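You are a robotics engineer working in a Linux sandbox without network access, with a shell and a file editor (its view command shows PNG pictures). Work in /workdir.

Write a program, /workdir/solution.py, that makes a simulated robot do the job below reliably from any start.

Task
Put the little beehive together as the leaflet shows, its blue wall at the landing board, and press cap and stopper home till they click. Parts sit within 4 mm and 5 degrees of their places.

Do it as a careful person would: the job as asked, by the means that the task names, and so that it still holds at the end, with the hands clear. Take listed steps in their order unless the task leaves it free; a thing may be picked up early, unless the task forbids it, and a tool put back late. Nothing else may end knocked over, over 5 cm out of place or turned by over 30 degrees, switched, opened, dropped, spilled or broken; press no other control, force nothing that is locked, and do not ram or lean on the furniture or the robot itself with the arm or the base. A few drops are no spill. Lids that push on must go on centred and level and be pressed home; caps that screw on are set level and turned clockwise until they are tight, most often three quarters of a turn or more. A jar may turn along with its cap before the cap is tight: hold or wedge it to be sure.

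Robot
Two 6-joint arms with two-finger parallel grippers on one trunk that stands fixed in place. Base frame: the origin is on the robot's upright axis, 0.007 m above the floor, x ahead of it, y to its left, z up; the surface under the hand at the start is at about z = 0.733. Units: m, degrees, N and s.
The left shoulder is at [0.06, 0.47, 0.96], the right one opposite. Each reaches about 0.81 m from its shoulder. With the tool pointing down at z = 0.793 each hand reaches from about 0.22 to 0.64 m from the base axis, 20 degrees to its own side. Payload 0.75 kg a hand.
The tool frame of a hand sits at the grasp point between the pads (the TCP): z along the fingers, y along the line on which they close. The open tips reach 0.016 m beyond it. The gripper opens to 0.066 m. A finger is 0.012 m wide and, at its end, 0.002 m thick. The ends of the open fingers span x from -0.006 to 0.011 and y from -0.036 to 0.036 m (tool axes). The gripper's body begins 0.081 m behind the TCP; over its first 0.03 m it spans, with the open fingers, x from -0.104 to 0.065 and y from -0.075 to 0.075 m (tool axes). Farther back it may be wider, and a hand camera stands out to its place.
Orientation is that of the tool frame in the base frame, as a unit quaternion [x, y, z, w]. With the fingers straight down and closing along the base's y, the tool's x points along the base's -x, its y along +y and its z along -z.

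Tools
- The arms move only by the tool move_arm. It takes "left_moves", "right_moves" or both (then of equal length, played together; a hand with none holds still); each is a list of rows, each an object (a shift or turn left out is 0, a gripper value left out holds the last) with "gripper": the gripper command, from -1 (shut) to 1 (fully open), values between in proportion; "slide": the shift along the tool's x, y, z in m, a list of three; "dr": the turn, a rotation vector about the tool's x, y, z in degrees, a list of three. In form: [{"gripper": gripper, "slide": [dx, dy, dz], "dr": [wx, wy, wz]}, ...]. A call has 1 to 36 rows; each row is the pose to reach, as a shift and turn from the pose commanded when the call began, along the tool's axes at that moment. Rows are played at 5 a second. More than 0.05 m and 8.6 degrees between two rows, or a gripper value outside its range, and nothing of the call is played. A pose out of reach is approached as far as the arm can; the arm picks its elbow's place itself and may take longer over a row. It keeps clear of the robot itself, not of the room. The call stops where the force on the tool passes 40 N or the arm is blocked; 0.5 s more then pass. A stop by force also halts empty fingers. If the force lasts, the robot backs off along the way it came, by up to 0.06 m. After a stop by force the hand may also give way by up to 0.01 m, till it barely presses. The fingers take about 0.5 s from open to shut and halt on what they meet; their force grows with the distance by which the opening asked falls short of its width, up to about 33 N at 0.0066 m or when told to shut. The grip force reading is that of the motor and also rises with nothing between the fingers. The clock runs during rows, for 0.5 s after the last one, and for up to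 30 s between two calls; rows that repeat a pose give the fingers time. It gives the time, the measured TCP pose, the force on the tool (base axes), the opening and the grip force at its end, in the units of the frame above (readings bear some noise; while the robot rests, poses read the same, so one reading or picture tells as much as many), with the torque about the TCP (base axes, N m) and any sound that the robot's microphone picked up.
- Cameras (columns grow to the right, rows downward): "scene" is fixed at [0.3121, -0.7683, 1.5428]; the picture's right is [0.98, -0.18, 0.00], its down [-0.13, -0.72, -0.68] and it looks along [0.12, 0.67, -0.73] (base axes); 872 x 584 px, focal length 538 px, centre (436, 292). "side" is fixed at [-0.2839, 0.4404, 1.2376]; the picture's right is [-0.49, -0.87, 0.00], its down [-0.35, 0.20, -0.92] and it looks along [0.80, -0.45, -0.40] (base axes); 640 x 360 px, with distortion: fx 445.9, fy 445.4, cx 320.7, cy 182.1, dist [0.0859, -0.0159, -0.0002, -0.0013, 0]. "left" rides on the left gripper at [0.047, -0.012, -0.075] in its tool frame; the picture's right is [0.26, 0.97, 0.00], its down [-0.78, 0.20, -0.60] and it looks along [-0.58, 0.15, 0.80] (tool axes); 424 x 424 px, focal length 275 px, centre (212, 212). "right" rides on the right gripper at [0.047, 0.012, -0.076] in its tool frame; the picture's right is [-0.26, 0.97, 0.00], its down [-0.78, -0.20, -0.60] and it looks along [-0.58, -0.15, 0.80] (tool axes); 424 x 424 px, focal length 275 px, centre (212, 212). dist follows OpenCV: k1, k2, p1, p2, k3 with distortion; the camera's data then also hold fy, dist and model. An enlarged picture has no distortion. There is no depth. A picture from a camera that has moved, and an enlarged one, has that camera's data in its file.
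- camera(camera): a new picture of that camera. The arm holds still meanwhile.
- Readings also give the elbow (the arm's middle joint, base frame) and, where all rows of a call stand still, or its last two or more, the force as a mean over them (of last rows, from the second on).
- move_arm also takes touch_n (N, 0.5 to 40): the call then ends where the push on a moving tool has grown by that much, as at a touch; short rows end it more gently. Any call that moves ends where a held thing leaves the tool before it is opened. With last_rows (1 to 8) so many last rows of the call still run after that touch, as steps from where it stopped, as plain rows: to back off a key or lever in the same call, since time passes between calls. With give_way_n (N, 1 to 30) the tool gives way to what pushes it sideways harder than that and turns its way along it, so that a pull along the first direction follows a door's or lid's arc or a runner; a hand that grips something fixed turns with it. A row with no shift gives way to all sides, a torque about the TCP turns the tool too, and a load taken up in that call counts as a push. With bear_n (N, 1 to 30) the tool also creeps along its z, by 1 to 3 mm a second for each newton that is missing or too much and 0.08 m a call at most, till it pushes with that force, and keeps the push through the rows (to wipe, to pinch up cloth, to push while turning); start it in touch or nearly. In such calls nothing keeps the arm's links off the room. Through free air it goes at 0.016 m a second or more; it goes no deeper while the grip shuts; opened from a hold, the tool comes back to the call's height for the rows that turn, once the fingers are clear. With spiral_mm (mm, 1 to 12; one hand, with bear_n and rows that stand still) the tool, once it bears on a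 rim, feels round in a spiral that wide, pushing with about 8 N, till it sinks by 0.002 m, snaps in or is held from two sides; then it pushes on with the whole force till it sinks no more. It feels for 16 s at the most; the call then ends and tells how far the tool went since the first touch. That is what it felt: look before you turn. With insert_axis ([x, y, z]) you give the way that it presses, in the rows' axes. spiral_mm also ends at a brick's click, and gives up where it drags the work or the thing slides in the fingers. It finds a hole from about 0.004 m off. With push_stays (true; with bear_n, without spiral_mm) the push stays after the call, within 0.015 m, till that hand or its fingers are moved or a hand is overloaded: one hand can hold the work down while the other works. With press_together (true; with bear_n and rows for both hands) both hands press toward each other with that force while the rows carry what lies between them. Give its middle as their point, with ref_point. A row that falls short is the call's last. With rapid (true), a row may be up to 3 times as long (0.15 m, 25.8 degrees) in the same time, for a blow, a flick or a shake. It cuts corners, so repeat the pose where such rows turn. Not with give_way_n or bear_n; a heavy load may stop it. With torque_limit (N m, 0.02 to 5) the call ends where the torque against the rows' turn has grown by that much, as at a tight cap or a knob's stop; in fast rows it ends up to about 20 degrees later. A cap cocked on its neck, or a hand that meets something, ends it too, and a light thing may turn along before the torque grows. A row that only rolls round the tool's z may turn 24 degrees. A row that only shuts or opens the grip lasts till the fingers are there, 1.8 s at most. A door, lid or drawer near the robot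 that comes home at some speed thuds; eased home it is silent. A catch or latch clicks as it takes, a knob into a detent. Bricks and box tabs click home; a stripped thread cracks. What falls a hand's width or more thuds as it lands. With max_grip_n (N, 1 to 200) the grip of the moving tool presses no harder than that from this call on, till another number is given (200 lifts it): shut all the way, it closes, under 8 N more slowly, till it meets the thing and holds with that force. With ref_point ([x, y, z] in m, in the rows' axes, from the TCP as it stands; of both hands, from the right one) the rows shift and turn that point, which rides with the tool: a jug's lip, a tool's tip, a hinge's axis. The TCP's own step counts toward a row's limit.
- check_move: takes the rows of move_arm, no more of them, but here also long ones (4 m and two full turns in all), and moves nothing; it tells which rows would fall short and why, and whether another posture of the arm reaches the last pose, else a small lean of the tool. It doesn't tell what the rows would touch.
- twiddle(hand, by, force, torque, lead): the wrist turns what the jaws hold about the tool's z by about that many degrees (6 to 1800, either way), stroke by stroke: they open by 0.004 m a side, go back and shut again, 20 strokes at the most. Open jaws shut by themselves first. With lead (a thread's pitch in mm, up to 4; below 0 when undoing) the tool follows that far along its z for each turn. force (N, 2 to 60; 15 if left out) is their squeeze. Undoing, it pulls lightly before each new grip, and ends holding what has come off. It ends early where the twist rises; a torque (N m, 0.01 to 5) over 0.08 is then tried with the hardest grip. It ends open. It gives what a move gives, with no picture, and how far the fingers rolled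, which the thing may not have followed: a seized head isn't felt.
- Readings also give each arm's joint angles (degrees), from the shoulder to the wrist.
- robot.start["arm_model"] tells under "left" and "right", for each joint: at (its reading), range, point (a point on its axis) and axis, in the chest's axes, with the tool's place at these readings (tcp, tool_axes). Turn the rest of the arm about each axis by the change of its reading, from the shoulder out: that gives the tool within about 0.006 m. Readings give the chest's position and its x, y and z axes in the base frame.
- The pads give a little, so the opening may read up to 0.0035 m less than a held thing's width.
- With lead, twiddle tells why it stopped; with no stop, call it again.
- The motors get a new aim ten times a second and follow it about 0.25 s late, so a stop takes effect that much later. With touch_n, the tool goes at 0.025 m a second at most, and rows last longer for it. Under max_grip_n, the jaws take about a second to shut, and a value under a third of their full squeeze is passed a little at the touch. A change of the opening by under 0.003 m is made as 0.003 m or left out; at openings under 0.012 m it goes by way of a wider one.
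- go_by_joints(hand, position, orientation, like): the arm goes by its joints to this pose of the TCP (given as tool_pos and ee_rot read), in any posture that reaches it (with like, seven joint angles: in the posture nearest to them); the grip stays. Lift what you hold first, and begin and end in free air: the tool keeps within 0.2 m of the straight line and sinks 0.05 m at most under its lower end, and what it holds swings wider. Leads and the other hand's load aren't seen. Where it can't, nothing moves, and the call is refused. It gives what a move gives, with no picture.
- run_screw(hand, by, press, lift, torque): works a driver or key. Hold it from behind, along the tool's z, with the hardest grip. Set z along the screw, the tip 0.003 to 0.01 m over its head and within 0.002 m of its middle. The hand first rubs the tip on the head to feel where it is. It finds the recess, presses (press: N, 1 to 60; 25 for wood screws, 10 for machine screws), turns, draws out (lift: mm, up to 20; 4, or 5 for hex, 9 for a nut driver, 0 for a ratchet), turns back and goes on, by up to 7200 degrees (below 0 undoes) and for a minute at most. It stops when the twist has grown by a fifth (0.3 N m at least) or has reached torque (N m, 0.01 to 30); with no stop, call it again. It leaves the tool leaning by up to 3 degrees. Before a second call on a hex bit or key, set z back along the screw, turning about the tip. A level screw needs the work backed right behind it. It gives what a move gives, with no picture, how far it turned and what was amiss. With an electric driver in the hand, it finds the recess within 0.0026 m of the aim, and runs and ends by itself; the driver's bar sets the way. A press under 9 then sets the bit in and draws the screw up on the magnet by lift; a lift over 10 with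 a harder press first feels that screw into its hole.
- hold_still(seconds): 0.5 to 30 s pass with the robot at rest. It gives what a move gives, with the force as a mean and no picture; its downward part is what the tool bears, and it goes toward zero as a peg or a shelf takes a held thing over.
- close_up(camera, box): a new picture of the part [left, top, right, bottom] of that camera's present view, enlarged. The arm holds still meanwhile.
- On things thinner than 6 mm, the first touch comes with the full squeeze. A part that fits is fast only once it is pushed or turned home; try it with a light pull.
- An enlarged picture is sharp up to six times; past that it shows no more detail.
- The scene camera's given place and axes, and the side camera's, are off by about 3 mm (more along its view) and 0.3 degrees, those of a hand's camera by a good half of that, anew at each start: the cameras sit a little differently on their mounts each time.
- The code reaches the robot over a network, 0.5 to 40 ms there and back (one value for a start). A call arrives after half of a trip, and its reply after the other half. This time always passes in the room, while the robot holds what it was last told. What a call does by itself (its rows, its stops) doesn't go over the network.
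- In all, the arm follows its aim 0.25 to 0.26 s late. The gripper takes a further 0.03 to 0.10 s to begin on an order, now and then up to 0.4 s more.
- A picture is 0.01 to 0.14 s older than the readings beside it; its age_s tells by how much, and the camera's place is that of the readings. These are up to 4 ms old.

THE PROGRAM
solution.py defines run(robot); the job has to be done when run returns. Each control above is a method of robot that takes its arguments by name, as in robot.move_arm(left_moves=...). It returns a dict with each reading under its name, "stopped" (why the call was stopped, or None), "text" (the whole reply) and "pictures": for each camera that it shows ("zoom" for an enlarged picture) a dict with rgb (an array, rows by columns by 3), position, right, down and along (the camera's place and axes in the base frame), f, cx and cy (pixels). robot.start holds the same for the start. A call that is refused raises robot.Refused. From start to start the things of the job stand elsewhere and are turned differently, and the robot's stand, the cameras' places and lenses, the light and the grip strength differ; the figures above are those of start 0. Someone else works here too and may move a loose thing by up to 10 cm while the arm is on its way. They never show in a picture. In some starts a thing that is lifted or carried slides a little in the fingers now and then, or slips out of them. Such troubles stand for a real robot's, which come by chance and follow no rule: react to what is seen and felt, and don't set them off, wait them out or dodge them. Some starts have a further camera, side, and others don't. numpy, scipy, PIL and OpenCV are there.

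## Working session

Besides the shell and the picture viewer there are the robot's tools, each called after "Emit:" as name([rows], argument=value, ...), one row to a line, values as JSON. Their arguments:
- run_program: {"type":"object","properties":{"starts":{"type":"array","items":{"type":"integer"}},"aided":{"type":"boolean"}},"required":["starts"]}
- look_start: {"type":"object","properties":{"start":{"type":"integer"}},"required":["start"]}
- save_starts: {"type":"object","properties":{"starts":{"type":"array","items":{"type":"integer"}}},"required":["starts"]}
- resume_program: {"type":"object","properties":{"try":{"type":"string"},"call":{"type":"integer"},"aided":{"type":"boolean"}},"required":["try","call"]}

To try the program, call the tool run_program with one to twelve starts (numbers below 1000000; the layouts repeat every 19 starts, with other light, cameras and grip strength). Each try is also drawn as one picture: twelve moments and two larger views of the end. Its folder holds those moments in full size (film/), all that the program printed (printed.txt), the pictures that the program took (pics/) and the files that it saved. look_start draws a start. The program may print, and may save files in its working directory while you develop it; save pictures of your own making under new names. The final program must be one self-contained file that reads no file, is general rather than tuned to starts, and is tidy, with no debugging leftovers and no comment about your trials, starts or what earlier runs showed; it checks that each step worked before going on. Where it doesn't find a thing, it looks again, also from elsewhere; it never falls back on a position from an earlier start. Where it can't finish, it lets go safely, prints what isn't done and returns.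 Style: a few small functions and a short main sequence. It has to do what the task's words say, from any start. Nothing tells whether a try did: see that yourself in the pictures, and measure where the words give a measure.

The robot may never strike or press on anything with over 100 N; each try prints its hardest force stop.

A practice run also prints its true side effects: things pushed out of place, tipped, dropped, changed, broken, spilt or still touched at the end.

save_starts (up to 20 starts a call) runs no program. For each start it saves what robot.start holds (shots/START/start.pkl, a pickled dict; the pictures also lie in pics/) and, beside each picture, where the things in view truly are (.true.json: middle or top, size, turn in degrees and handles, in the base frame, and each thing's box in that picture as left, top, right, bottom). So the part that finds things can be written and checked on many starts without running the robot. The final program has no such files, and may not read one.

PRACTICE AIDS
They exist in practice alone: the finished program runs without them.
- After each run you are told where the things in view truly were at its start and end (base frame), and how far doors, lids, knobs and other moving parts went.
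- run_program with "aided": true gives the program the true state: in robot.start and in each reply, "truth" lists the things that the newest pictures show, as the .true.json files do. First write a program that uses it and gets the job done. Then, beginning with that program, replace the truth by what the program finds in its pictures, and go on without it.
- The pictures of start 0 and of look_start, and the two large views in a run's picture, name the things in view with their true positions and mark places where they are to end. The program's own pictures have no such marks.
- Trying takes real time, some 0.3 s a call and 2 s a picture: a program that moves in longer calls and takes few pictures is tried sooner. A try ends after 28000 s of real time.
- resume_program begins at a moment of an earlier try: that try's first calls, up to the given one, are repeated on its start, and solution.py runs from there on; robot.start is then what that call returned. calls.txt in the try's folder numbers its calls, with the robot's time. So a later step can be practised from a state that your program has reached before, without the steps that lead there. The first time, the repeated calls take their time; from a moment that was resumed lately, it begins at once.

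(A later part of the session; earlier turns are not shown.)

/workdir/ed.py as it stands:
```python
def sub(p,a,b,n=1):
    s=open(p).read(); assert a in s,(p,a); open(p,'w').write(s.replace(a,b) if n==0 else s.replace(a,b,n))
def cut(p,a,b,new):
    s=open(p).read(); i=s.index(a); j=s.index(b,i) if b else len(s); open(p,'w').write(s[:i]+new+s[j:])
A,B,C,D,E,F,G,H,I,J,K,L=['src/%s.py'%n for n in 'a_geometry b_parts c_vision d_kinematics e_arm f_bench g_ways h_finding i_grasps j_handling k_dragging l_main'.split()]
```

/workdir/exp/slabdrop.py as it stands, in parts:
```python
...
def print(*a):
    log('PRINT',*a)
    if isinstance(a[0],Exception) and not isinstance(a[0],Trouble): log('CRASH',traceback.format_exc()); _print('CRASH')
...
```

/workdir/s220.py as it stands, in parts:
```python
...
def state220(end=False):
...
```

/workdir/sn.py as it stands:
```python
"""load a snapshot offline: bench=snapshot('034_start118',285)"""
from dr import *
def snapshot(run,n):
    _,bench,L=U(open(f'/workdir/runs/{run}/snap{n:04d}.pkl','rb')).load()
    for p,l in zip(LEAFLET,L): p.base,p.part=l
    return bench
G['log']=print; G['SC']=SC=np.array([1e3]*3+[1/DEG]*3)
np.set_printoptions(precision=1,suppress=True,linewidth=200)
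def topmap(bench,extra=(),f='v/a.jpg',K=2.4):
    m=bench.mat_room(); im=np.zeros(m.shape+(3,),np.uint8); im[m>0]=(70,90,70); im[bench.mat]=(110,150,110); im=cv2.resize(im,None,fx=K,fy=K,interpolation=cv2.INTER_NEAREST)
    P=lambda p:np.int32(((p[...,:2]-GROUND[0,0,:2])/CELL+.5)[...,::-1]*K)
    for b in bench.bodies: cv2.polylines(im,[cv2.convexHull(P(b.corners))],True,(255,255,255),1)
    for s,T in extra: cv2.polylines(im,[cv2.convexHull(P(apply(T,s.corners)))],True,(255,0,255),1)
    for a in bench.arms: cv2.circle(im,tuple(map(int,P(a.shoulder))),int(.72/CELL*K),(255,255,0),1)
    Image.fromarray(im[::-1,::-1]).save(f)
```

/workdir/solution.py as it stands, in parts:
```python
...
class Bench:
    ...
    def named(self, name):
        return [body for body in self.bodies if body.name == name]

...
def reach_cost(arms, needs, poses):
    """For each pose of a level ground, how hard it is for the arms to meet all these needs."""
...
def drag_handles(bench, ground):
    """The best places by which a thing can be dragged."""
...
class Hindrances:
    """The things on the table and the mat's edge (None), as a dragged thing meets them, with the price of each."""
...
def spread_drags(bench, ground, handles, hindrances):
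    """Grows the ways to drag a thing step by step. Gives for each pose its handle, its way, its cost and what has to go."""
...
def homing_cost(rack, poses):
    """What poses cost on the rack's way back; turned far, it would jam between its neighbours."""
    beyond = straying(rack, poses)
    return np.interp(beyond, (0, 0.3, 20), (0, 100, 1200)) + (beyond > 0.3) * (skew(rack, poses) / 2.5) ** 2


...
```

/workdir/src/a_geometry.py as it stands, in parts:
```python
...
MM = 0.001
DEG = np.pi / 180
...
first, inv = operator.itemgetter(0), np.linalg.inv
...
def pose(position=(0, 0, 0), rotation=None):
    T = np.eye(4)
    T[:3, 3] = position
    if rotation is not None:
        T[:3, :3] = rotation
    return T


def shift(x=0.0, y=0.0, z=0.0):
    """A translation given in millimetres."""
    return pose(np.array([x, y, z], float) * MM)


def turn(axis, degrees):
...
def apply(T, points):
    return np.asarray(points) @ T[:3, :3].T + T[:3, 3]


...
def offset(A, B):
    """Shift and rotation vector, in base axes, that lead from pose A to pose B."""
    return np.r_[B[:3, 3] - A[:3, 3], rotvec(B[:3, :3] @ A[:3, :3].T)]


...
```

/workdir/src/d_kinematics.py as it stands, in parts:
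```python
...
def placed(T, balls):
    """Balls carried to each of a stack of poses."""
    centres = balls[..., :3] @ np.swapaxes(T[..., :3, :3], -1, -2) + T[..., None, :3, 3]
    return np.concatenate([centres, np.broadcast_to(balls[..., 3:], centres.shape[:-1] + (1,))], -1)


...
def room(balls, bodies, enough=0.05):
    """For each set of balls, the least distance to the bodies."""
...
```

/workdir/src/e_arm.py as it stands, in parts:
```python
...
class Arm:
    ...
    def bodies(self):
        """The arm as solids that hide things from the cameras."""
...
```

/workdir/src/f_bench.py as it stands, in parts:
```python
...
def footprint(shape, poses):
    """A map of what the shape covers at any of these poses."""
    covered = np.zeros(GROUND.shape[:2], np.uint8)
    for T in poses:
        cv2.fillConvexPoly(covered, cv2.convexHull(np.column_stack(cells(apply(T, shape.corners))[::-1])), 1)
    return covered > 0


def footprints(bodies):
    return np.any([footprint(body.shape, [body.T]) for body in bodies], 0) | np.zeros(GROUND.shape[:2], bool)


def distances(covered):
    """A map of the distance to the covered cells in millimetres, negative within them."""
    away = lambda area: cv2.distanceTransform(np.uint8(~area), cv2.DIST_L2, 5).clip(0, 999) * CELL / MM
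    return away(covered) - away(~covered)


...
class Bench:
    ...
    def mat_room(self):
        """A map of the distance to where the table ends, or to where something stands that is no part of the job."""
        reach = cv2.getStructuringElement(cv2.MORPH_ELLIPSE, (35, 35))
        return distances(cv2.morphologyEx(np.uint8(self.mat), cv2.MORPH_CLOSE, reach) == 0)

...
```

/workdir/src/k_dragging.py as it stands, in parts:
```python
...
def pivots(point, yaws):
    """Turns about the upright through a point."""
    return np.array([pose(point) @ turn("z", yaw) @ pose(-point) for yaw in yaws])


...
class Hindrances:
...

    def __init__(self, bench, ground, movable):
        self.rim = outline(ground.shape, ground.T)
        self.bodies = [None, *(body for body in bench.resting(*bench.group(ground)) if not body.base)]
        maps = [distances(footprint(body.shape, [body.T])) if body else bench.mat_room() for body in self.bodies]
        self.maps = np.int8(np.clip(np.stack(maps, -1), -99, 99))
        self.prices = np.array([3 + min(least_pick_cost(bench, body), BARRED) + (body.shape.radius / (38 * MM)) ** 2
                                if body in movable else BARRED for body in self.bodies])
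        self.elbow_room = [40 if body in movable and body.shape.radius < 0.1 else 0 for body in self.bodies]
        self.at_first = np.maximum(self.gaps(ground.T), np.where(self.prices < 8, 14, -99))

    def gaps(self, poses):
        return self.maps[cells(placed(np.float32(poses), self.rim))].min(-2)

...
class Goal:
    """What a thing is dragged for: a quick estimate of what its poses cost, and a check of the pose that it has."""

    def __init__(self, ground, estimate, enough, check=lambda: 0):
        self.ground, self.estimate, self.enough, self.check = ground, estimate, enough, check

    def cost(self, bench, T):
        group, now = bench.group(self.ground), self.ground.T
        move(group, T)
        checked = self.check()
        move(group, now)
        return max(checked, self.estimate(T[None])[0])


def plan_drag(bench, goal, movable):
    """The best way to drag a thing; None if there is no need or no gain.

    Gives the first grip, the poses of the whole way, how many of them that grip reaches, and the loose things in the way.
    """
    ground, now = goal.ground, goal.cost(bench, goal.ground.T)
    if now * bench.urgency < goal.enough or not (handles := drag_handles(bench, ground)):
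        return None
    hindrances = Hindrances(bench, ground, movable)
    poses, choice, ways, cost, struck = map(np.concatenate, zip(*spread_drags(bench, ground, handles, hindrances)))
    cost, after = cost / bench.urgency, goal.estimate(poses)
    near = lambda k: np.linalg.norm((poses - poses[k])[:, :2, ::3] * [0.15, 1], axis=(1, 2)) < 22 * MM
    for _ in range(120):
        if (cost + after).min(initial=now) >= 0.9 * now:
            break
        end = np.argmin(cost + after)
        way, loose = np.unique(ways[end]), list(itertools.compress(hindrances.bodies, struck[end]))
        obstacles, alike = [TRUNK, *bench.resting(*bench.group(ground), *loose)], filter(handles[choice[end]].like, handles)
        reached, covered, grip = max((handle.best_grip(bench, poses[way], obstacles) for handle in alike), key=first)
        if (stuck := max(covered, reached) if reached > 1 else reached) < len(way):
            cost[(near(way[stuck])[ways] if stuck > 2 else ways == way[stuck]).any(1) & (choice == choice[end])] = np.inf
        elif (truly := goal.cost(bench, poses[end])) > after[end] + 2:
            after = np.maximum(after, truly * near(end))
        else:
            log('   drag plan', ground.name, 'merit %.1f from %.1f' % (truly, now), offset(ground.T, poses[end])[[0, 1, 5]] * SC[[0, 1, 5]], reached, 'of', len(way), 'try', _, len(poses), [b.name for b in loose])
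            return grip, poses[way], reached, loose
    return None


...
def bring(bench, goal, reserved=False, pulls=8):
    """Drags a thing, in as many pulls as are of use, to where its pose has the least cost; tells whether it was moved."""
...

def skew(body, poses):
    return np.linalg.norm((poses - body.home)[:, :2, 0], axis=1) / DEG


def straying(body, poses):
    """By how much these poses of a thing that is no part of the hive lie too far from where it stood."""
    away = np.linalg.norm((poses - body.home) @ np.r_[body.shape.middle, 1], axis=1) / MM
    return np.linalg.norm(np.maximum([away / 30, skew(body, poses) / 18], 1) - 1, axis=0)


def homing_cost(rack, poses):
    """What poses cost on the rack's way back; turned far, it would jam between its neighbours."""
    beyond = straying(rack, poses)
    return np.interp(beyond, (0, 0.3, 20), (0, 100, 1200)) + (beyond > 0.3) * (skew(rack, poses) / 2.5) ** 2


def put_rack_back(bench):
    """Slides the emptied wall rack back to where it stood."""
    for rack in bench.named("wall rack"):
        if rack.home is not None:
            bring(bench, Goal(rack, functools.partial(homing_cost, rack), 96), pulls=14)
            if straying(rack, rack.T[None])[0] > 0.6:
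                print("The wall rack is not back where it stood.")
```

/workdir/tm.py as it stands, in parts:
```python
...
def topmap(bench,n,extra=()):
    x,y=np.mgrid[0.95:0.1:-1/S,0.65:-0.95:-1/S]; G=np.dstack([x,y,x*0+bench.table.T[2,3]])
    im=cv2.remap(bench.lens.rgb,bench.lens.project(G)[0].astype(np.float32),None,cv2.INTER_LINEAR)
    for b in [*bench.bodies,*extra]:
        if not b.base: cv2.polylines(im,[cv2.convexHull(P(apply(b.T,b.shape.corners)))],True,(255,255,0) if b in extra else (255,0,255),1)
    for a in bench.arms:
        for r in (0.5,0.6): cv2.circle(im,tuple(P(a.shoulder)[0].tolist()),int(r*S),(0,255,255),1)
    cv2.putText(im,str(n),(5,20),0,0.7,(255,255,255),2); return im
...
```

View /workdir/v/a.jpg

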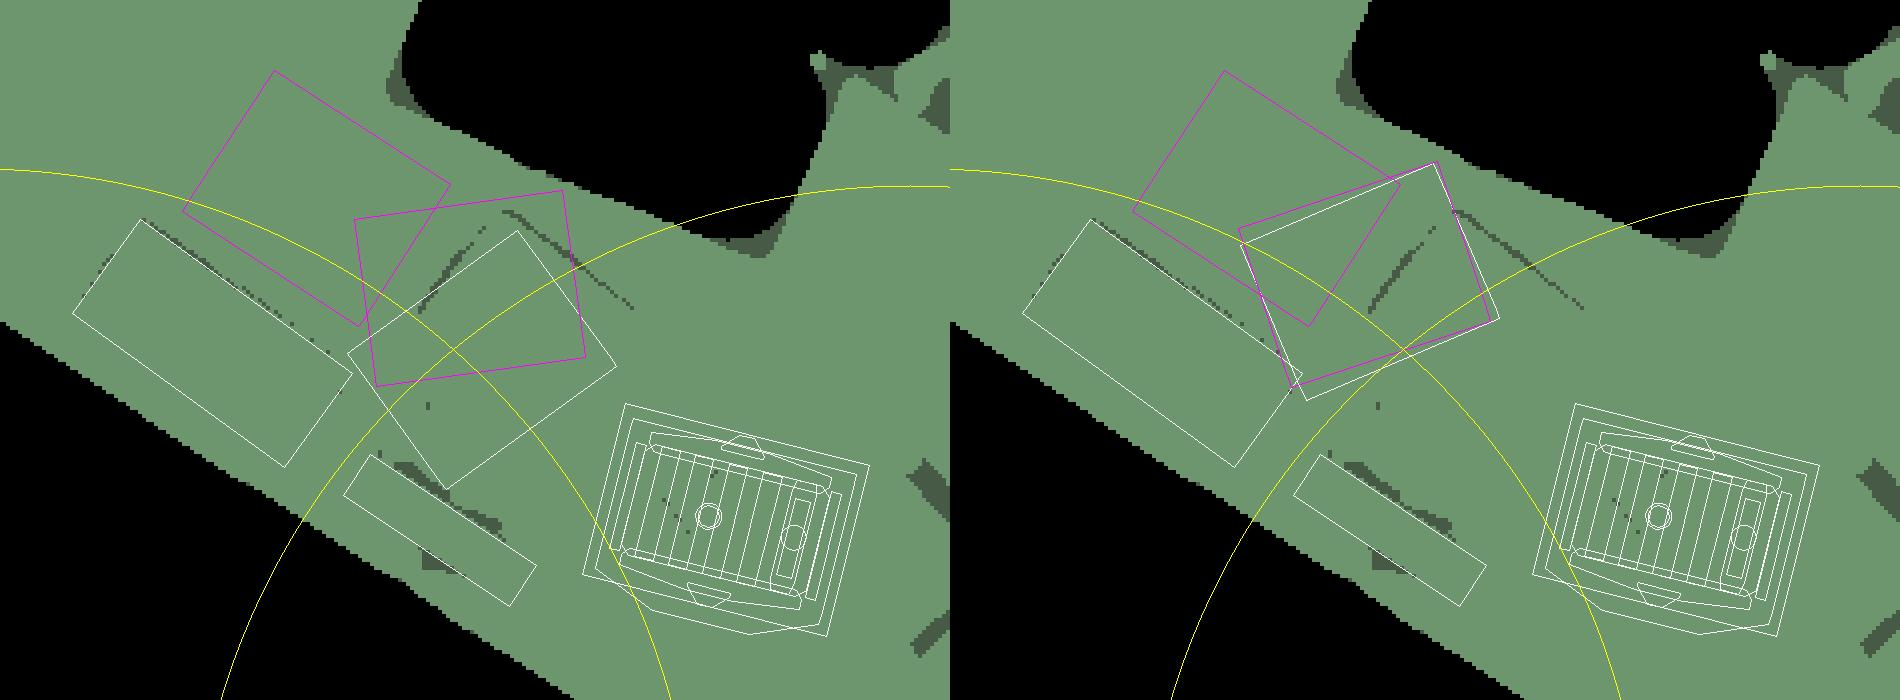

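```bash
cd /workdir; cmp solution.py old/final_088.py && echo same; export OMP_NUM_THREADS=1 OPENBLAS_NUM_THREADS=1; cat > /tmp/g.py <<'E'
from s220 import *
for end in (0,1):
    b=state220(end); r=b.named('wall rack')[0]
    H=drag_handles(b,r); hi=Hindrances(b,r,[])
    for h in H:
        out=list(spread_drags(b,r,[h],hi)); P=np.concatenate([o[0] for o in out]); s=homing_cost(r,P)
        print(h.arm.side[0],h.point*1e3,'hook' if h.hooked else '',"reach %.1f"%reach_cost(b.arms,[h.needs],r.T[None])[0],'mincost %.1f'%h.needs[:,3].min(),[len(o[0]) for o in out][:12],'%.0f'%s.min(initial=9999))
    print()
E
PYTHONPATH=$PYTHONPATH:/workdir timeout 500 python3 /tmp/g.py
```

```text
same
r [-40.  -46.3  25. ] hook reach 0.3 mincost 0.0 [8, 7, 10, 15, 11, 7, 2, 0, 0, 0, 0, 0] 642
l [-78.  -0.  25.] hook reach 0.1 mincost 0.0 [5, 9, 12, 12, 10, 4, 3, 2, 0, 0, 0, 0] 713
r [-40.  -88.2  25. ] hook reach 0.1 mincost 0.0 [4, 5, 6, 5, 11, 3, 2, 0, 0, 0, 0, 0] 658
l [-40.  -88.2  25. ] hook reach 0.1 mincost 0.0 [5, 8, 13, 18, 22, 12, 6, 0, 0, 0, 0, 0] 646
l [-40.  -98.7  11. ]  reach 1.5 mincost 0.0 [15, 45, 86, 115, 173, 177, 232, 282, 282, 242, 225, 273] 518
r [ -45. -116.    8.]  reach 0.3 mincost 0.1 [5, 14, 13, 20, 15, 15, 2, 1, 0, 0, 0, 0] 602
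l [-118.  -19.    8.]  reach 0.6 mincost 0.1 [8, 13, 16, 18, 0, 0, 0, 0, 0, 0, 0, 0] 1061
r [ -90. -116.    8.]  reach 0.4 mincost 0.1 [6, 7, 13, 18, 23, 10, 7, 4, 1, 0, 0, 0] 558
l [-40.  -46.3  25. ] hook reach 0.3 mincost 0.0 [7, 7, 12, 16, 9, 7, 2, 0, 0, 0, 0, 0] 639
l [ -45. -116.    8.]  reach 0.3 mincost 0.1 [5, 13, 12, 16, 12, 12, 0, 0, 0, 0, 0, 0] 751
l [-90.  78.   8.]  reach 1.2 mincost 0.1 [4, 6, 7, 6, 8, 8, 2, 0, 0, 0, 0, 0] 1204
r [ 40.  -88.2  25. ] hook reach 0.1 mincost 0.0 [17, 31, 58, 79, 88, 98, 131, 152, 152, 84, 60, 49] 1139
r [-40.  -98.7  11. ]  reach 1.5 mincost 0.0 [15, 44, 93, 128, 174, 179, 208, 240, 275, 291, 283, 328] 375
r [  0.  -98.7  11. ]  reach 2.5 mincost 0.0 [17, 43, 77, 129, 159, 220, 267, 290, 249, 168, 171, 218] 675
l [ -90. -116.    8.]  reach 0.4 mincost 0.1 [6, 8, 13, 20, 20, 11, 6, 5, 2, 1, 0, 0] 513
r [   0. -116.    8.]  reach 0.3 mincost 0.1 [7, 9, 11, 17, 17, 16, 16, 2, 0, 0, 0, 0] 1020
r [ 40.  -98.7  11. ]  reach 2.4 mincost 0.0 [17, 29, 53, 70, 86, 108, 118, 158, 162, 165, 170, 203] 636
l [-118.  -50.    8.]  reach 0.4 mincost 0.1 [7, 11, 13, 11, 2, 0, 0, 0, 0, 0, 0, 0] 1164
r [-78.  -0.  25.] hook reach 0.1 mincost 0.0 [6, 8, 12, 12, 12, 5, 4, 2, 0, 0, 0, 0] 709

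l [-40.  -88.2  25. ] hook reach 0.3 mincost 0.0 [6, 0, 0, 0, 0, 0, 0, 0, 0, 0, 0, 0] 686
l [-78.  -0.  25.] hook reach 0.4 mincost 0.0 [5, 4, 8, 6, 5, 5, 0, 0, 0, 0, 0, 0] 680
l [ -90. -116.    8.]  reach 0.6 mincost 0.1 [4, 0, 0, 0, 0, 0, 0, 0, 0, 0, 0, 0] 692
l [-40.  -98.7  11. ]  reach 1.9 mincost 0.0 [10, 10, 18, 23, 34, 32, 51, 57, 87, 113, 151, 179] 568
l [ -45. -116.    8.]  reach 0.9 mincost 0.1 [2, 0, 0, 0, 0, 0, 0, 0, 0, 0, 0, 0] 693
l [-40.  -46.3  25. ] hook reach 0.5 mincost 0.0 [3, 2, 2, 2, 0, 0, 0, 0, 0, 0, 0, 0] 805
l [-118.   45.    8.]  reach 1.3 mincost 0.1 [7, 0, 0, 0, 0, 0, 0, 0, 0, 0, 0, 0] 721
r [  45. -116.    8.]  reach 1.3 mincost 0.1 [6, 0, 0, 0, 0, 0, 0, 0, 0, 0, 0, 0] 741
r [ -45. -116.    8.]  reach 0.9 mincost 0.1 [2, 0, 0, 0, 0, 0, 0, 0, 0, 0, 0, 0] 693
l [ -0.  -98.7  11. ]  reach 7.9 mincost 0.0 [6, 11, 19, 25, 33, 40, 51, 76, 91, 120, 151, 188] 545
```

```bash
cd /workdir && python3 - <<'E'
import glob,re,numpy as np
from PIL import Image
F=sorted(glob.glob('runs/088_start223/pics/*.png'),key=lambda f:int(re.search(r'/(\d+)_\w+\.png',f)[1]))[-6:]
print(F)
I=[np.array(Image.open(f).convert('RGB').resize((600,500))) for f in F]
Image.fromarray(np.vstack([np.hstack(I[:3]),np.hstack(I[3:])])).save('v/a.jpg',quality=90)
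E
```

```text
['runs/088_start223/pics/2167_left.png', 'runs/088_start223/pics/2168_zoom.png', 'runs/088_start223/pics/2169_zoom.png', 'runs/088_start223/pics/2170_zoom.png', 'runs/088_start223/pics/2171_zoom.png', 'runs/088_start223/pics/2172_zoom.png']
```

View /workdir/v/a.jpg

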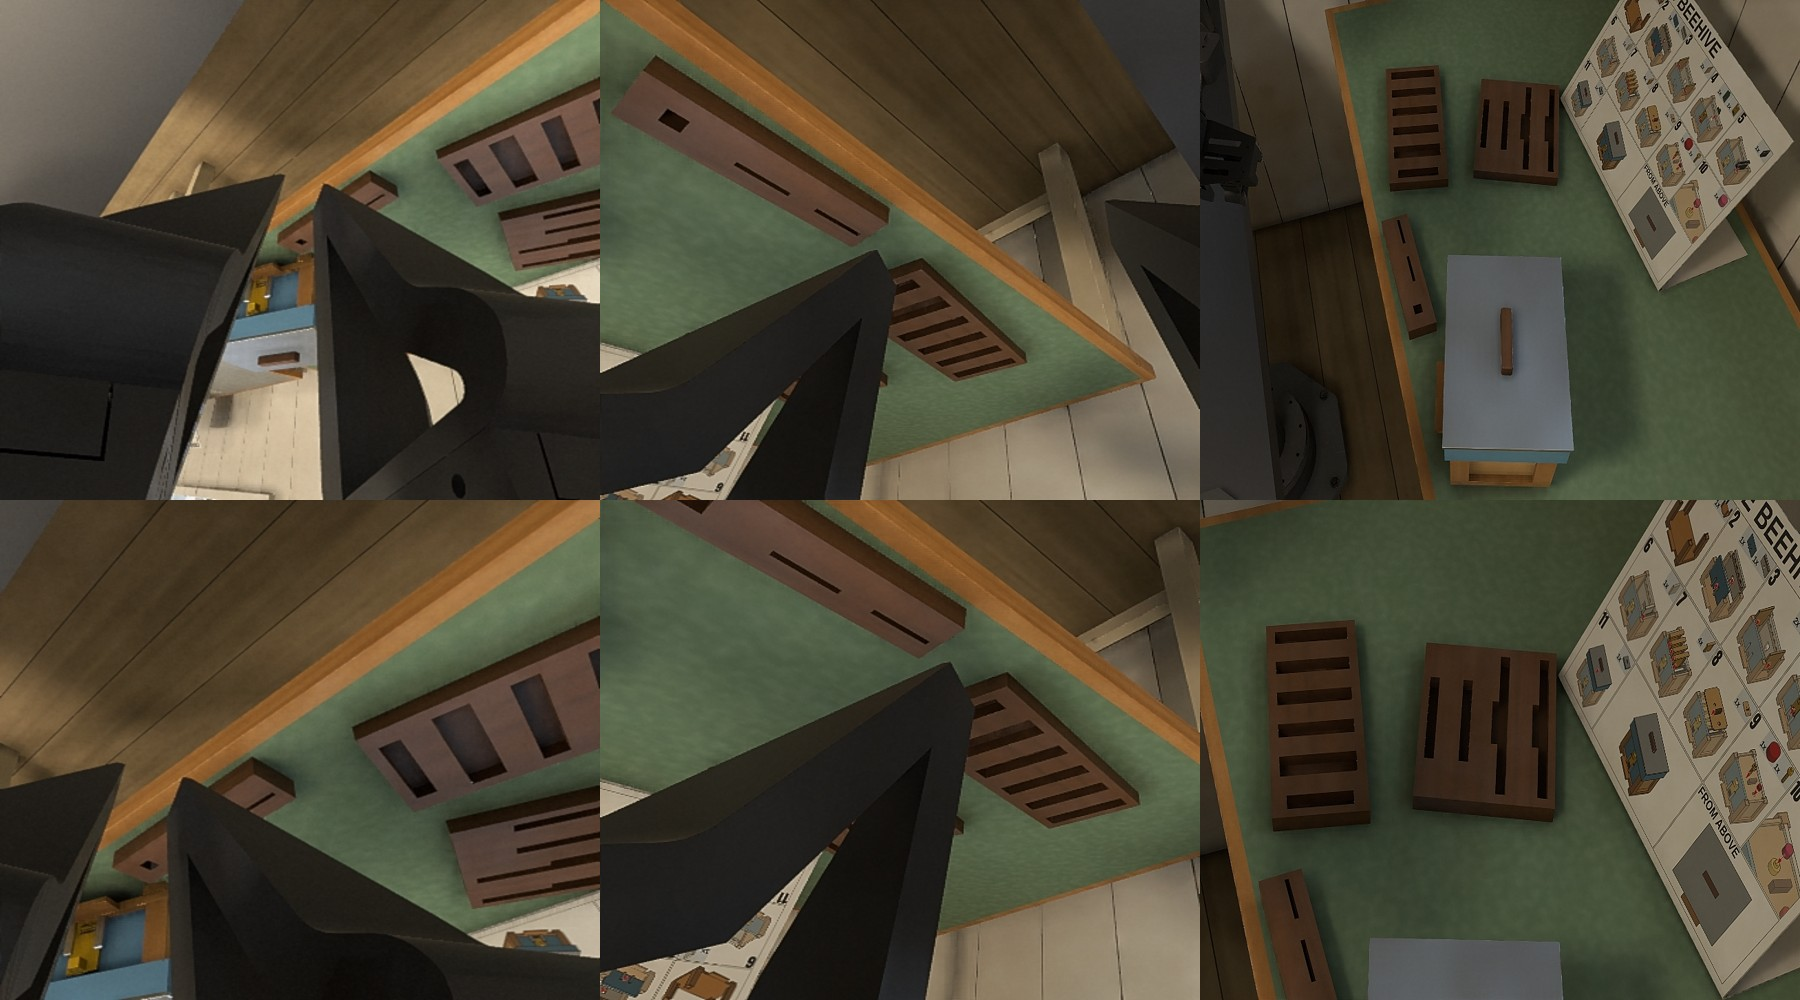

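```bash
cd /workdir && export OMP_NUM_THREADS=1 OPENBLAS_NUM_THREADS=1; sed -n 1,75p src/a_geometry.py; grep -H "SNAP TIDY" runs/06[2-9]_start*/log.txt | sed 's/runs.//; s/.log.txt.*call /:/; s/ clock.*//' > /tmp/tidy.txt; cat > /tmp/g.py <<'E'
from sn import *
for a in open('/tmp/tidy.txt').read().split():
    run,n=a.split(':')
    try: b=snapshot(run,int(n)); r=b.named('wall rack')[0]
    except Exception as e: continue
    if r.home is not None and straying(r,r.T[None])[0]>.3: print(a,'%.0f/%.0f'%(np.linalg.norm(apply(r.home,r.shape.middle)-r.middle)*1e3,offset(r.home,r.T)[5]/DEG))
E
PYTHONPATH=$PYTHONPATH:/workdir python3 /tmp/g.py
```

```text
"""Assembles the little beehive with two arms.

Every part is known as a few convex solids. Their edges are fitted to the pictures, which tells
where the parts and the hands truly are; grasps and ways are planned on the same solids.
"""
import copy
import functools
import itertools
import operator
import re

import cv2
import numpy as np
from scipy.spatial import ConvexHull
from scipy.spatial.transform import Rotation

MM = 0.001
DEG = np.pi / 180
UP = np.array([0.0, 0.0, 1.0])
first, inv = operator.itemgetter(0), np.linalg.inv


class Trouble(Exception):
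    """A step did not work out."""


# ---------------------------------------------------------------- poses

def pose(position=(0, 0, 0), rotation=None):
    T = np.eye(4)
    T[:3, 3] = position
    if rotation is not None:
        T[:3, :3] = rotation
    return T


def shift(x=0.0, y=0.0, z=0.0):
    """A translation given in millimetres."""
    return pose(np.array([x, y, z], float) * MM)


def turn(axis, degrees):
    i, j = {"x": (1, 2), "y": (2, 0), "z": (0, 1)}[axis]
    T = np.eye(4)
    T[i, i] = T[j, j] = np.cos(degrees * DEG)
    T[j, i] = np.sin(degrees * DEG)
    T[i, j] = -T[j, i]
    return T


def apply(T, points):
    return np.asarray(points) @ T[:3, :3].T + T[:3, 3]


def rotvec(R):
    return Rotation.from_matrix(R).as_rotvec()


def motion(twist, pivot):
    """The rigid motion that turns about the pivot by twist[3:] and shifts by twist[:3]."""
    R = cv2.Rodrigues(np.asarray(twist[3:], float))[0]
    return pose(pivot + twist[:3] - R @ pivot, R)


def offset(A, B):
    """Shift and rotation vector, in base axes, that lead from pose A to pose B."""
    return np.r_[B[:3, 3] - A[:3, 3], rotvec(B[:3, :3] @ A[:3, :3].T)]


def nudged(T, twist):
    return motion(np.asarray(twist, float), T[:3, 3]) @ T


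def apart(A, B):
    """Distance in millimetres and angle in degrees between two poses."""
069_start185:1773 116/36
069_start192:1418 54/-17
069_start195:1565 92/-40
069_start199:1506 67/34
069_start201:1792 236/6
```

```bash
cd /workdir && export OMP_NUM_THREADS=1 OPENBLAS_NUM_THREADS=1; cat > /tmp/e.py <<'E'
from ed import *
f='src/k_dragging.py'
s=open(f).read(); a=s.index('def homing_cost'); b=s.index('def put_rack_back')
sub(f,s[a:b],'''def homing_goal(bench, rack):
    """To get the rack back to where it stood; a pose costs more the longer and the tighter its way there is."""
    hindrances, middle, steps = Hindrances(bench, rack, []), apply(rack.home, rack.shape.middle), np.arange(-45, 46)
    shifts = np.array([[shift(8 * i, 8 * j) for j in steps] for i in steps])
    layers = [shifts @ T @ rack.home for T in pivots(middle, range(-120, 121, 5))]
    toll = np.interp([hindrances.gaps(layer).min(-1) for layer in layers], (-10, 4, 24), (30, 6, 1))
    lengths = np.where([straying(rack, layer) > 0 for layer in layers], 200.0, 0)
    for _ in range(100):
        lengths = np.min([lengths, *(ndimage.grey_erosion(lengths, footprint=ndimage.generate_binary_structure(3, axes)) + toll * axes ** 0.5
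                                     for axes in (1, 2, 3))], 0)

    def estimate(poses):
        away = (poses @ np.r_[rack.shape.middle, 1])[:, :2] - middle[:2]
        yaws = np.angle((poses @ inv(rack.home))[:, :2, 0] @ [1, 1j]) / DEG
        length = ndimage.map_coordinates(lengths, [yaws / 5 + 24, *(away.T / (8 * MM) + 45)], order=1, mode="nearest")
        return np.interp(straying(rack, poses), (0, 0.3), (0, 100)) * np.exp(length / 12)
    return Goal(rack, estimate, 96)


''')
sub(f,'Goal(rack, functools.partial(homing_cost, rack), 96)','homing_goal(bench, rack)')
sub(f,'''def skew(body, poses):
    return np.linalg.norm((poses - body.home)[:, :2, 0], axis=1) / DEG


''','')
sub(f,'''    away = np.linalg.norm((poses - body.home) @ np.r_[body.shape.middle, 1], axis=1) / MM
    return np.linalg.norm(np.maximum([away / 30, skew(body, poses) / 18], 1) - 1, axis=0)''','''    away = np.linalg.norm((poses - body.home) @ np.r_[body.shape.middle, 1], axis=-1) / MM
    skew = np.linalg.norm((poses - body.home)[..., :2, 0], axis=-1) / DEG
    return np.linalg.norm(np.maximum([away / 30, skew / 18], 1) - 1, axis=0)''')
sub('src/a_geometry.py','from scipy.spatial import ConvexHull','from scipy import ndimage\nfrom scipy.spatial import ConvexHull')
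E
PYTHONPATH=$PYTHONPATH:/workdir python3 /tmp/e.py; grep -n "def placed" -A6 src/a_geometry.py; cat dr.py | head -12; cat > rk3.py <<'E'
"""offline rack homing, noisy drags. python3 rk3.py old|new N case ..."""
from s220 import *
import time
G['log']=lambda *a:None
def fake(bench,grip,poses):
    h,k,lean=grip; g=h.ground; d=offset(g.T,poses[-1]); p0,p1=apply(g.T,h.point),apply(poses[-1],h.point)
    p1=p0+(p1-p0)*rng.uniform(.8,1.02)+rng.normal(0,.002,3)*[1,1,0]; T0=g.T; a=d[5]/DEG*rng.uniform(.5,1.05); g0=np.minimum(hi.gaps(T0),0)
    for u in np.linspace(0,1,20):
        T=pose(p0+(p1-p0)*u)@turn('z',a*u)@pose(-p0)@T0
        if (hi.gaps(T)<g0).any(): break
        g.T=T
    out.append(('P' if not h.inward.any() else '')+off())
G['drag']=fake
def old_cost(r,poses):
    s=straying(r,poses); return np.interp(s,(0,0.3,20),(0,100,1200))+(s>.3)*(np.linalg.norm((poses-r.home)[:,:2,0],axis=1)/DEG/2.5)**2
IMS=[]
for a in sys.argv[3:]:
  goal=None
  for j in range(int(sys.argv[2])):
    b=state220(int(a)) if len(a)==1 else snapshot(a.split(':')[0],int(a.split(':')[1])); r=b.named('wall rack')[0]
    R=np.random.default_rng(j); rng=np.random.default_rng(j+50); hi=Hindrances(b,r,[]); t=time.process_time()
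    while j:
        T=shift(*R.normal(0,15,2))@r.T@turn('z',R.normal(0,10))
        if hi.gaps(T).min()>(0 if a=='1' else 6): r.T=T; break
    off=lambda:'%.0f/%.0f'%(np.linalg.norm(apply(r.home,r.shape.middle)-r.middle)*1e3,offset(r.home,r.T)[5]/DEG)
    out=[off()]
    if sys.argv[1]=='old': goal=Goal(r,functools.partial(old_cost,r),96)
    else: goal=goal or homing_goal(b,r); goal.ground=r
    bring(b,goal,pulls=14); bad=straying(r,r.T[None])[0]>.6
    print(a[9:12] or a,j,*out,'BAD' if bad else 'ok','cpu %.0f'%(time.process_time()-t),flush=True)
    if bad and os.environ.get('SHOW'):
        H=drag_handles(b,r); print('   gaps',hi.gaps(r.T))
        if H:
          poses, choice, ways, cost, struck = map(np.concatenate, zip(*spread_drags(b, r, H, Hindrances(b,r,[])))); s=goal.estimate(poses)/goal.estimate(r.T[None])[0]
          print('   ',*['%s(%.0f,%.0f):%d/%.2f'%(h.arm.side[0],*h.point[:2]*1e3,(choice==j).sum(),s[choice==j].min(initial=9)) for j,h in enumerate(H)])
        topmap(b,[(r.shape,r.home)],'v/t.png',K=3); IMS.append(np.array(Image.open('v/t.png'))[200:600,480:920])
if IMS:
    while len(IMS)%4: IMS.append(IMS[0]*0)
    Image.fromarray(np.vstack([np.hstack(IMS[i:i+4]) for i in range(0,len(IMS),4)])).save('v/a.jpg',quality=90)
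E
timeout 250 python3 rk3.py old 4 0 069_start185:1773 069_start201:1792; timeout 320 python3 rk3.py new 4 0 1 069_start185:1773 069_start201:1792
```

```text
"""offline drop data"""
from dev import *
import dev,os
G=dev.__dict__
dec=lambda p:{**p,'rgb':cv2.imdecode(p['rgb'],1)}
DROPS=sorted(glob.glob('/workdir/runs/0*/drop*.pkl'),key=lambda f:(f.split('_')[0],int(f.split('start')[1].split('/')[0]),f))
class Rob:
    Refused=KeyError
    def load(s,d):
        s.pic=p=dec(d['pic']); s.K=K=4 if d['side']=='scene' else 2; s.big=cv2.resize(p['rgb'],None,fx=K,fy=K,interpolation=cv2.INTER_CUBIC)
        for t in map(dec,d['tiles']):
            a=p['f']*K/t['f']; M=np.array([[a,0,p['cx']*K-.5-a*(t['cx']-.5)],[0,a,p['cy']*K-.5-a*(t['cy']-.5)]])
0 0 231/69 149/54 BAD cpu 6
0 1 225/66 177/42 163/37 163/37 163/37 163/37 163/37 163/37 163/37 161/35 150/31 67/-19 57/-19 36/-19 ok cpu 18
0 2 235/65 186/45 89/-4 65/-4 36/-9 ok cpu 6
0 3 243/73 P239/68 183/42 172/39 172/39 169/37 169/37 169/37 169/37 169/37 169/37 169/37 169/37 169/37 169/37 BAD cpu 20
185 0 116/36 27/25 6/19 ok cpu 2
185 1 109/39 18/19 ok cpu 1
185 2 122/32 BAD cpu 0
185 3 123/34 44/24 27/16 ok cpu 2
201 0 236/6 130/-8 92/-8 69/-9 29/-14 ok cpu 5
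201 1 223/10 113/-16 73/-16 62/-13 25/-17 ok cpu 5
201 2 240/2 147/-13 105/-15 60/-16 38/-18 ok cpu 5
201 3 245/4 154/-8 106/-11 79/-12 29/-16 ok cpu 5
0 0 231/69 181/58 P201/63 P235/69 P215/58 P227/67 P254/72 243/67 150/17 101/-4 74/-12 BAD cpu 20
0 1 225/66 188/49 P200/55 P199/51 P208/58 P228/63 195/45 175/35 175/35 175/35 175/35 175/35 175/35 175/35 175/35 BAD cpu 20
0 2 235/65 192/47 P206/57 182/37 176/36 176/36 176/36 176/36 176/36 176/36 176/36 171/33 171/33 171/33 171/33 BAD cpu 19
0 3 243/73 P229/69 P234/60 P222/63 P223/48 187/28 P187/28 P187/28 P187/28 P187/28 P192/35 115/5 69/-8 50/-9 26/-12 ok cpu 20
1 0 133/56 P133/56 P137/56 P138/57 P138/57 P138/57 P138/57 P138/57 P138/57 P138/57 P138/57 P138/57 P138/57 P138/57 P138/57 BAD cpu 21
1 1 131/61 171/78 P189/75 188/74 P215/65 P234/72 P235/65 P194/41 176/33 176/33 176/33 176/33 170/32 170/32 170/32 BAD cpu 19
1 2 146/61 P165/67 183/76 202/81 P220/77 190/63 P207/58 187/53 P197/58 P208/66 P237/71 P230/63 P247/73 190/51 P193/54 BAD cpu 22
1 3 127/56 P163/63 P167/71 P197/69 200/68 P220/60 P244/70 198/42 176/29 176/29 176/29 176/29 176/29 176/29 176/29 BAD cpu 20
185 0 116/36 27/25 6/19 ok cpu 5
185 1 109/39 18/19 ok cpu 1
185 2 122/32 BAD cpu 0
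185 3 123/34 44/24 27/16 ok cpu 2
201 0 236/6 131/-11 102/-11 BAD cpu 7
201 1 223/10 134/-15 108/-13 84/-16 47/-19 ok cpu 7
201 2 240/2 146/-16 118/-14 103/-16 BAD cpu 6
201 3 245/4 158/-11 134/-14 108/-12 BAD cpu 6
```

```bash
cd /workdir && export OMP_NUM_THREADS=1 OPENBLAS_NUM_THREADS=1; cp old/src_ctx22a/*.py src/; cat > /tmp/e.py <<'E'
from ed import *
f='src/k_dragging.py'
sub(f,'''    def __init__(self, bench, ground, movable):
        self.rim''','''    def __init__(self, bench, ground, movable, squeeze=0):
        self.rim''')
sub(f,'''        maps = [distances(footprint(body.shape, [body.T])) if body else bench.mat_room() for body in self.bodies]
''','''        maps = [distances(footprints([body])) + squeeze * (body.name == "frame rack") for body in self.bodies[1:]]
        maps.insert(0, bench.mat_room() + squeeze / 4)
''')
sub(f,'''    """What a thing is dragged for: a quick estimate of what its poses cost, and a check of the pose that it has."""

    def __init__(self, ground, estimate, enough, check=lambda: 0):
        self.ground, self.estimate, self.enough, self.check = ground, estimate, enough, check
''','''    """What a thing is dragged for: a quick estimate of what its poses cost, and a check of the pose that it has.

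    With a squeeze, the thing may come so many millimetres nearer to the frame rack, which gives way.
    """

    def __init__(self, ground, estimate, enough, check=lambda: 0, squeeze=0):
        self.ground, self.estimate, self.enough, self.check, self.squeeze = ground, estimate, enough, check, squeeze
''')
sub(f,'Hindrances(bench, ground, movable)\n','Hindrances(bench, ground, movable, goal.squeeze)\n')
sub(f,'''            bring(bench, Goal(rack, functools.partial(homing_cost, rack), 96), pulls=14)
''','''            for squeeze, pulls in ((0, 5), (24, 1), (0, 5), (24, 1), (0, 4), (10, 3)):
                bring(bench, Goal(rack, functools.partial(homing_cost, rack), 96, squeeze=squeeze), pulls=pulls)
''')
f='rk3.py'
sub(f,'''        if (hi.gaps(T)<g0).any(): break
        g.T=T
''','''        for _ in range(12):
            if hi.gaps(T)[0]<0: T=pose(-.002*g.home[:3,1])@T
        if hi.gaps(T)[0]<0: break
        g.T=T
        for _ in range(20):
            if room(placed(T,hi.rim)[None]+[0,0,.005,0],[fr])[0]<-.001: fr.T=fr.T@shift(y=-2)
''')
sub(f,"    out=[off()]\n","    out=[off()]; fr=b.named('frame rack')[0]; f0=fr.middle\n")
sub(f,'''    if sys.argv[1]=='old': goal=Goal(r,functools.partial(old_cost,r),96)
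    else: goal=goal or homing_goal(b,r); goal.ground=r
    bring(b,goal,pulls=14); bad''','''    if sys.argv[1]=='old': bring(b,Goal(r,functools.partial(old_cost,r),96),pulls=14)
    else: G['print']=lambda *a:None; put_rack_back(b)
    out.append('nudge %.0f'%(np.linalg.norm(fr.middle-f0)*1e3)); bad''')
E
PYTHONPATH=$PYTHONPATH:/workdir python3 /tmp/e.py; timeout 150 python3 rk3.py old 6 0; timeout 420 python3 rk3.py new 6 0 1 069_start185:1773 069_start201:1792
```

```text
0 0 231/69 140/52 129/49 13/30 23/19 nudge 16 ok cpu 8
0 1 225/66 177/42 89/6 50/1 19/-11 nudge 0 ok cpu 6
0 2 235/65 186/45 89/-4 65/-4 36/-9 nudge 0 ok cpu 6
0 3 243/73 P239/68 183/42 76/13 30/2 nudge 10 ok cpu 6
0 4 240/86 247/76 P257/65 168/18 93/3 27/-9 nudge 0 ok cpu 7
0 5 254/67 P188/45 67/6 25/-4 nudge 20 ok cpu 4
0 0 231/69 140/52 129/49 13/30 23/19 nudge 16 ok cpu 8
0 1 225/66 177/42 89/6 50/1 19/-11 nudge 0 ok cpu 6
0 2 235/65 186/45 89/-4 65/-4 36/-9 nudge 0 ok cpu 6
0 3 243/73 P239/68 183/42 76/13 30/2 nudge 10 ok cpu 5
0 4 240/86 247/76 P257/65 168/18 93/3 27/-9 nudge 0 ok cpu 7
0 5 254/67 P188/45 67/6 25/-4 nudge 20 ok cpu 4
1 0 133/56 123/53 15/30 25/23 nudge 20 ok cpu 4
1 1 131/61 113/53 24/26 21/20 nudge 20 ok cpu 5
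1 2 146/61 138/57 128/52 P151/57 139/52 132/49 91/33 24/19 nudge 18 ok cpu 13
1 3 127/56 92/46 34/16 nudge 14 ok cpu 4
1 4 143/73 125/67 111/58 69/32 32/20 nudge 18 ok cpu 6
1 5 156/54 P210/41 53/0 23/-7 nudge 46 ok cpu 4
185 0 116/36 22/24 3/18 nudge 0 ok cpu 2
185 1 109/39 18/19 nudge 0 ok cpu 1
185 2 122/32 nudge 0 BAD cpu 1
185 3 123/34 44/24 27/16 nudge 0 ok cpu 2
185 4 123/52 118/48 62/15 35/5 nudge 6 ok cpu 5
185 5 136/33 31/18 nudge 0 ok cpu 1
201 0 236/6 130/-8 92/-8 69/-9 29/-14 nudge 0 ok cpu 6
201 1 223/10 113/-16 73/-16 62/-13 25/-17 nudge 0 ok cpu 5
201 2 240/2 147/-13 105/-15 60/-16 38/-18 nudge 0 ok cpu 5
201 3 245/4 154/-8 106/-11 79/-12 29/-16 nudge 0 ok cpu 5
201 4 248/23 155/5 76/-12 38/-19 nudge 0 ok cpu 4
201 5 258/4 141/-16 99/-16 73/-15 34/-19 nudge 0 ok cpu 5
```

Emit:
save_starts(starts=[220])

```text
shots/220: start.pkl, pics/000_scene.true.json, pics/000_right.true.json, pics/000_left.true.json, pics/000_side.true.json
```

```bash
cd /workdir && grep -n "^def \|^class " src/h_finding.py src/j_handling.py src/g_ways.py | cut -c1-150; sed -n '/^def survey/,/^$/p;/^def locate/,/^$/p;/^def outlooks_on/,/^$/p' src/h_finding.py src/j_handling.py src/g_ways.py
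```

```text
src/h_finding.py:7:def lying(shape):
src/h_finding.py:24:def merged(bodies):
src/h_finding.py:30:def unexplained(view, pixels, known):
src/h_finding.py:38:def guesses(view, shape, attitudes, level, known, count=5):
src/h_finding.py:75:def skin(shape):
src/h_finding.py:90:def centred(shape, middles, rotations):
src/h_finding.py:97:class Tumble:
src/h_finding.py:153:def lookalikes(shape, same):
src/h_finding.py:162:def look_among(bench, part, guesses, seats=()):
src/h_finding.py:167:def mistaken(bench, body, share, count):
src/h_finding.py:178:def agreement(view, bodies, others):
src/h_finding.py:189:def attitudes_of(name, fallen):
src/h_finding.py:197:def free_slots(bench, name):
src/h_finding.py:205:class Search:
src/h_finding.py:292:def level_table(bench):
src/h_finding.py:306:def outlooks(bench):
src/h_finding.py:316:def look_for(bench, owner, searches):
src/h_finding.py:328:def outlooks_on(bench, points):
src/h_finding.py:346:def find_lost(bench):
src/h_finding.py:357:def take_stock(bench):
src/h_finding.py:373:def survey(bench):
src/j_handling.py:3:def opening(bench, part, tool, width):
src/j_handling.py:12:def swings(arm, hold):
src/j_handling.py:18:def find_in_hand(bench, arm, hold):
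src/j_handling.py:28:def confirm(bench, part, points=None, scale=1.0):
src/j_handling.py:48:def locate(bench, part, guesses):
src/j_handling.py:53:def pinch(bench, arm, part, k, lean=0):
src/j_handling.py:81:def seize(arm, part, k):
src/j_handling.py:90:def let_go(bench, arm, part):
src/j_handling.py:97:def lift_clear(bench, arm, least=LIFT):
src/j_handling.py:110:def take(bench, arm, part, k, lean):
src/j_handling.py:125:def hand_over(bench, giver, onward):
src/j_handling.py:138:def fetch(bench, part, place):
src/j_handling.py:165:def put_down(bench, arm, place):
src/j_handling.py:178:def bear_down(arm, limit):
src/j_handling.py:189:def top_of(part, aside=0):
src/j_handling.py:195:def touch_top(bench, arm, part, attitude, aside=0):
src/j_handling.py:205:class Insertion:
src/j_handling.py:277:def set_in(bench, arm, place):
src/g_ways.py:3:def joint_way(arm, start, end):
src/g_ways.py:11:def clearance(bench, arm, postures, gap=None, left_out=()):
src/g_ways.py:17:def detours(random):
src/g_ways.py:26:def free_way(arm, start, end, clear, random):
src/g_ways.py:47:def wend(bench, arm, T, gap=None):
src/g_ways.py:65:def park(bench, arm, *coming):
src/g_ways.py:76:def travel(bench, arm, T, gap=None):
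def outlooks_on(bench, points):
    """The hands' cameras in turn, each time from a place where it looks down on the next of these points."""
    for point in points:
        choices = []
        for arm in [arm for arm in bench.arms if not arm.held]:
            q = bench.random.uniform((-90, -15, 35, -60, 20, -150), (90, 65, 140, 60, 120, 150), (20000, 6)) * DEG
            lenses = forward(arm.shoulder, q)[0] @ arm.mount
            ray, seen = point - lenses[:, :3, 3], unit((inv(lenses) @ np.r_[point, 1])[:, :3])
            cost = 2 * np.linalg.norm(seen - unit(np.array([0, -0.35, 1])), axis=1) + 3 * np.linalg.norm(ray + 0.28 * UP, axis=1)
            few = np.argsort(cost)[:40]
            few = few[bench.overhang(arm.balls(q[few])) < 20 * MM]
            choices += [(cost[k], arm, q[k]) for k in few[clearance(bench, arm, q[few]) > 45 * MM][:1]]
        for _, arm, q in sorted(choices, key=first)[:1]:
            travel(bench, arm, forward(arm.shoulder, q)[0], 66)
            yield arm
            park(bench, arm)

def survey(bench):
    """Finds everything on the table."""
    bench.bodies, bench.lost, groups = [], [], []
    for name in ("floor", "roof", "crown board", "wall rack", "frame rack", "holder", "feeder",
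                 "yellow slide", "green slide", "cage", "stopper", "cap"):
        ground = Body(name, SHAPES[name], shift(x=450))
        groups.append([ground, *(Body(kind, SHAPES[kind], ground.T @ seat, ground) for kind, seat in STOCK.get(name, ()))])
    searches = [Search(bench, group, fallen=False) for group in groups]
    for arm in bench.arms:
        if arm.q[2] < 20 * DEG:
            arm.bend_elbow()
        park(bench, arm)
    look_for(bench, bench, searches)
    if bench.bodies:
        level_table(bench)
    for arm in outlooks(bench):
        look_for(bench, arm, searches)
    for arm in outlooks_on(bench, (search.body.middle for search in 2 * searches if search.merit < CERTAIN)):
        look_for(bench, arm, searches)
    bench.lost = [group for group in groups if group[0] not in bench.bodies]
    for body in bench.bodies:
        bench.mat |= footprint(body.shape, [body.T])
# ---------------------------------------------------------------- taking and passing on

def locate(bench, part, guesses):
    look_among(bench, part, guesses)
    confirm(bench, part, scale=2)
```

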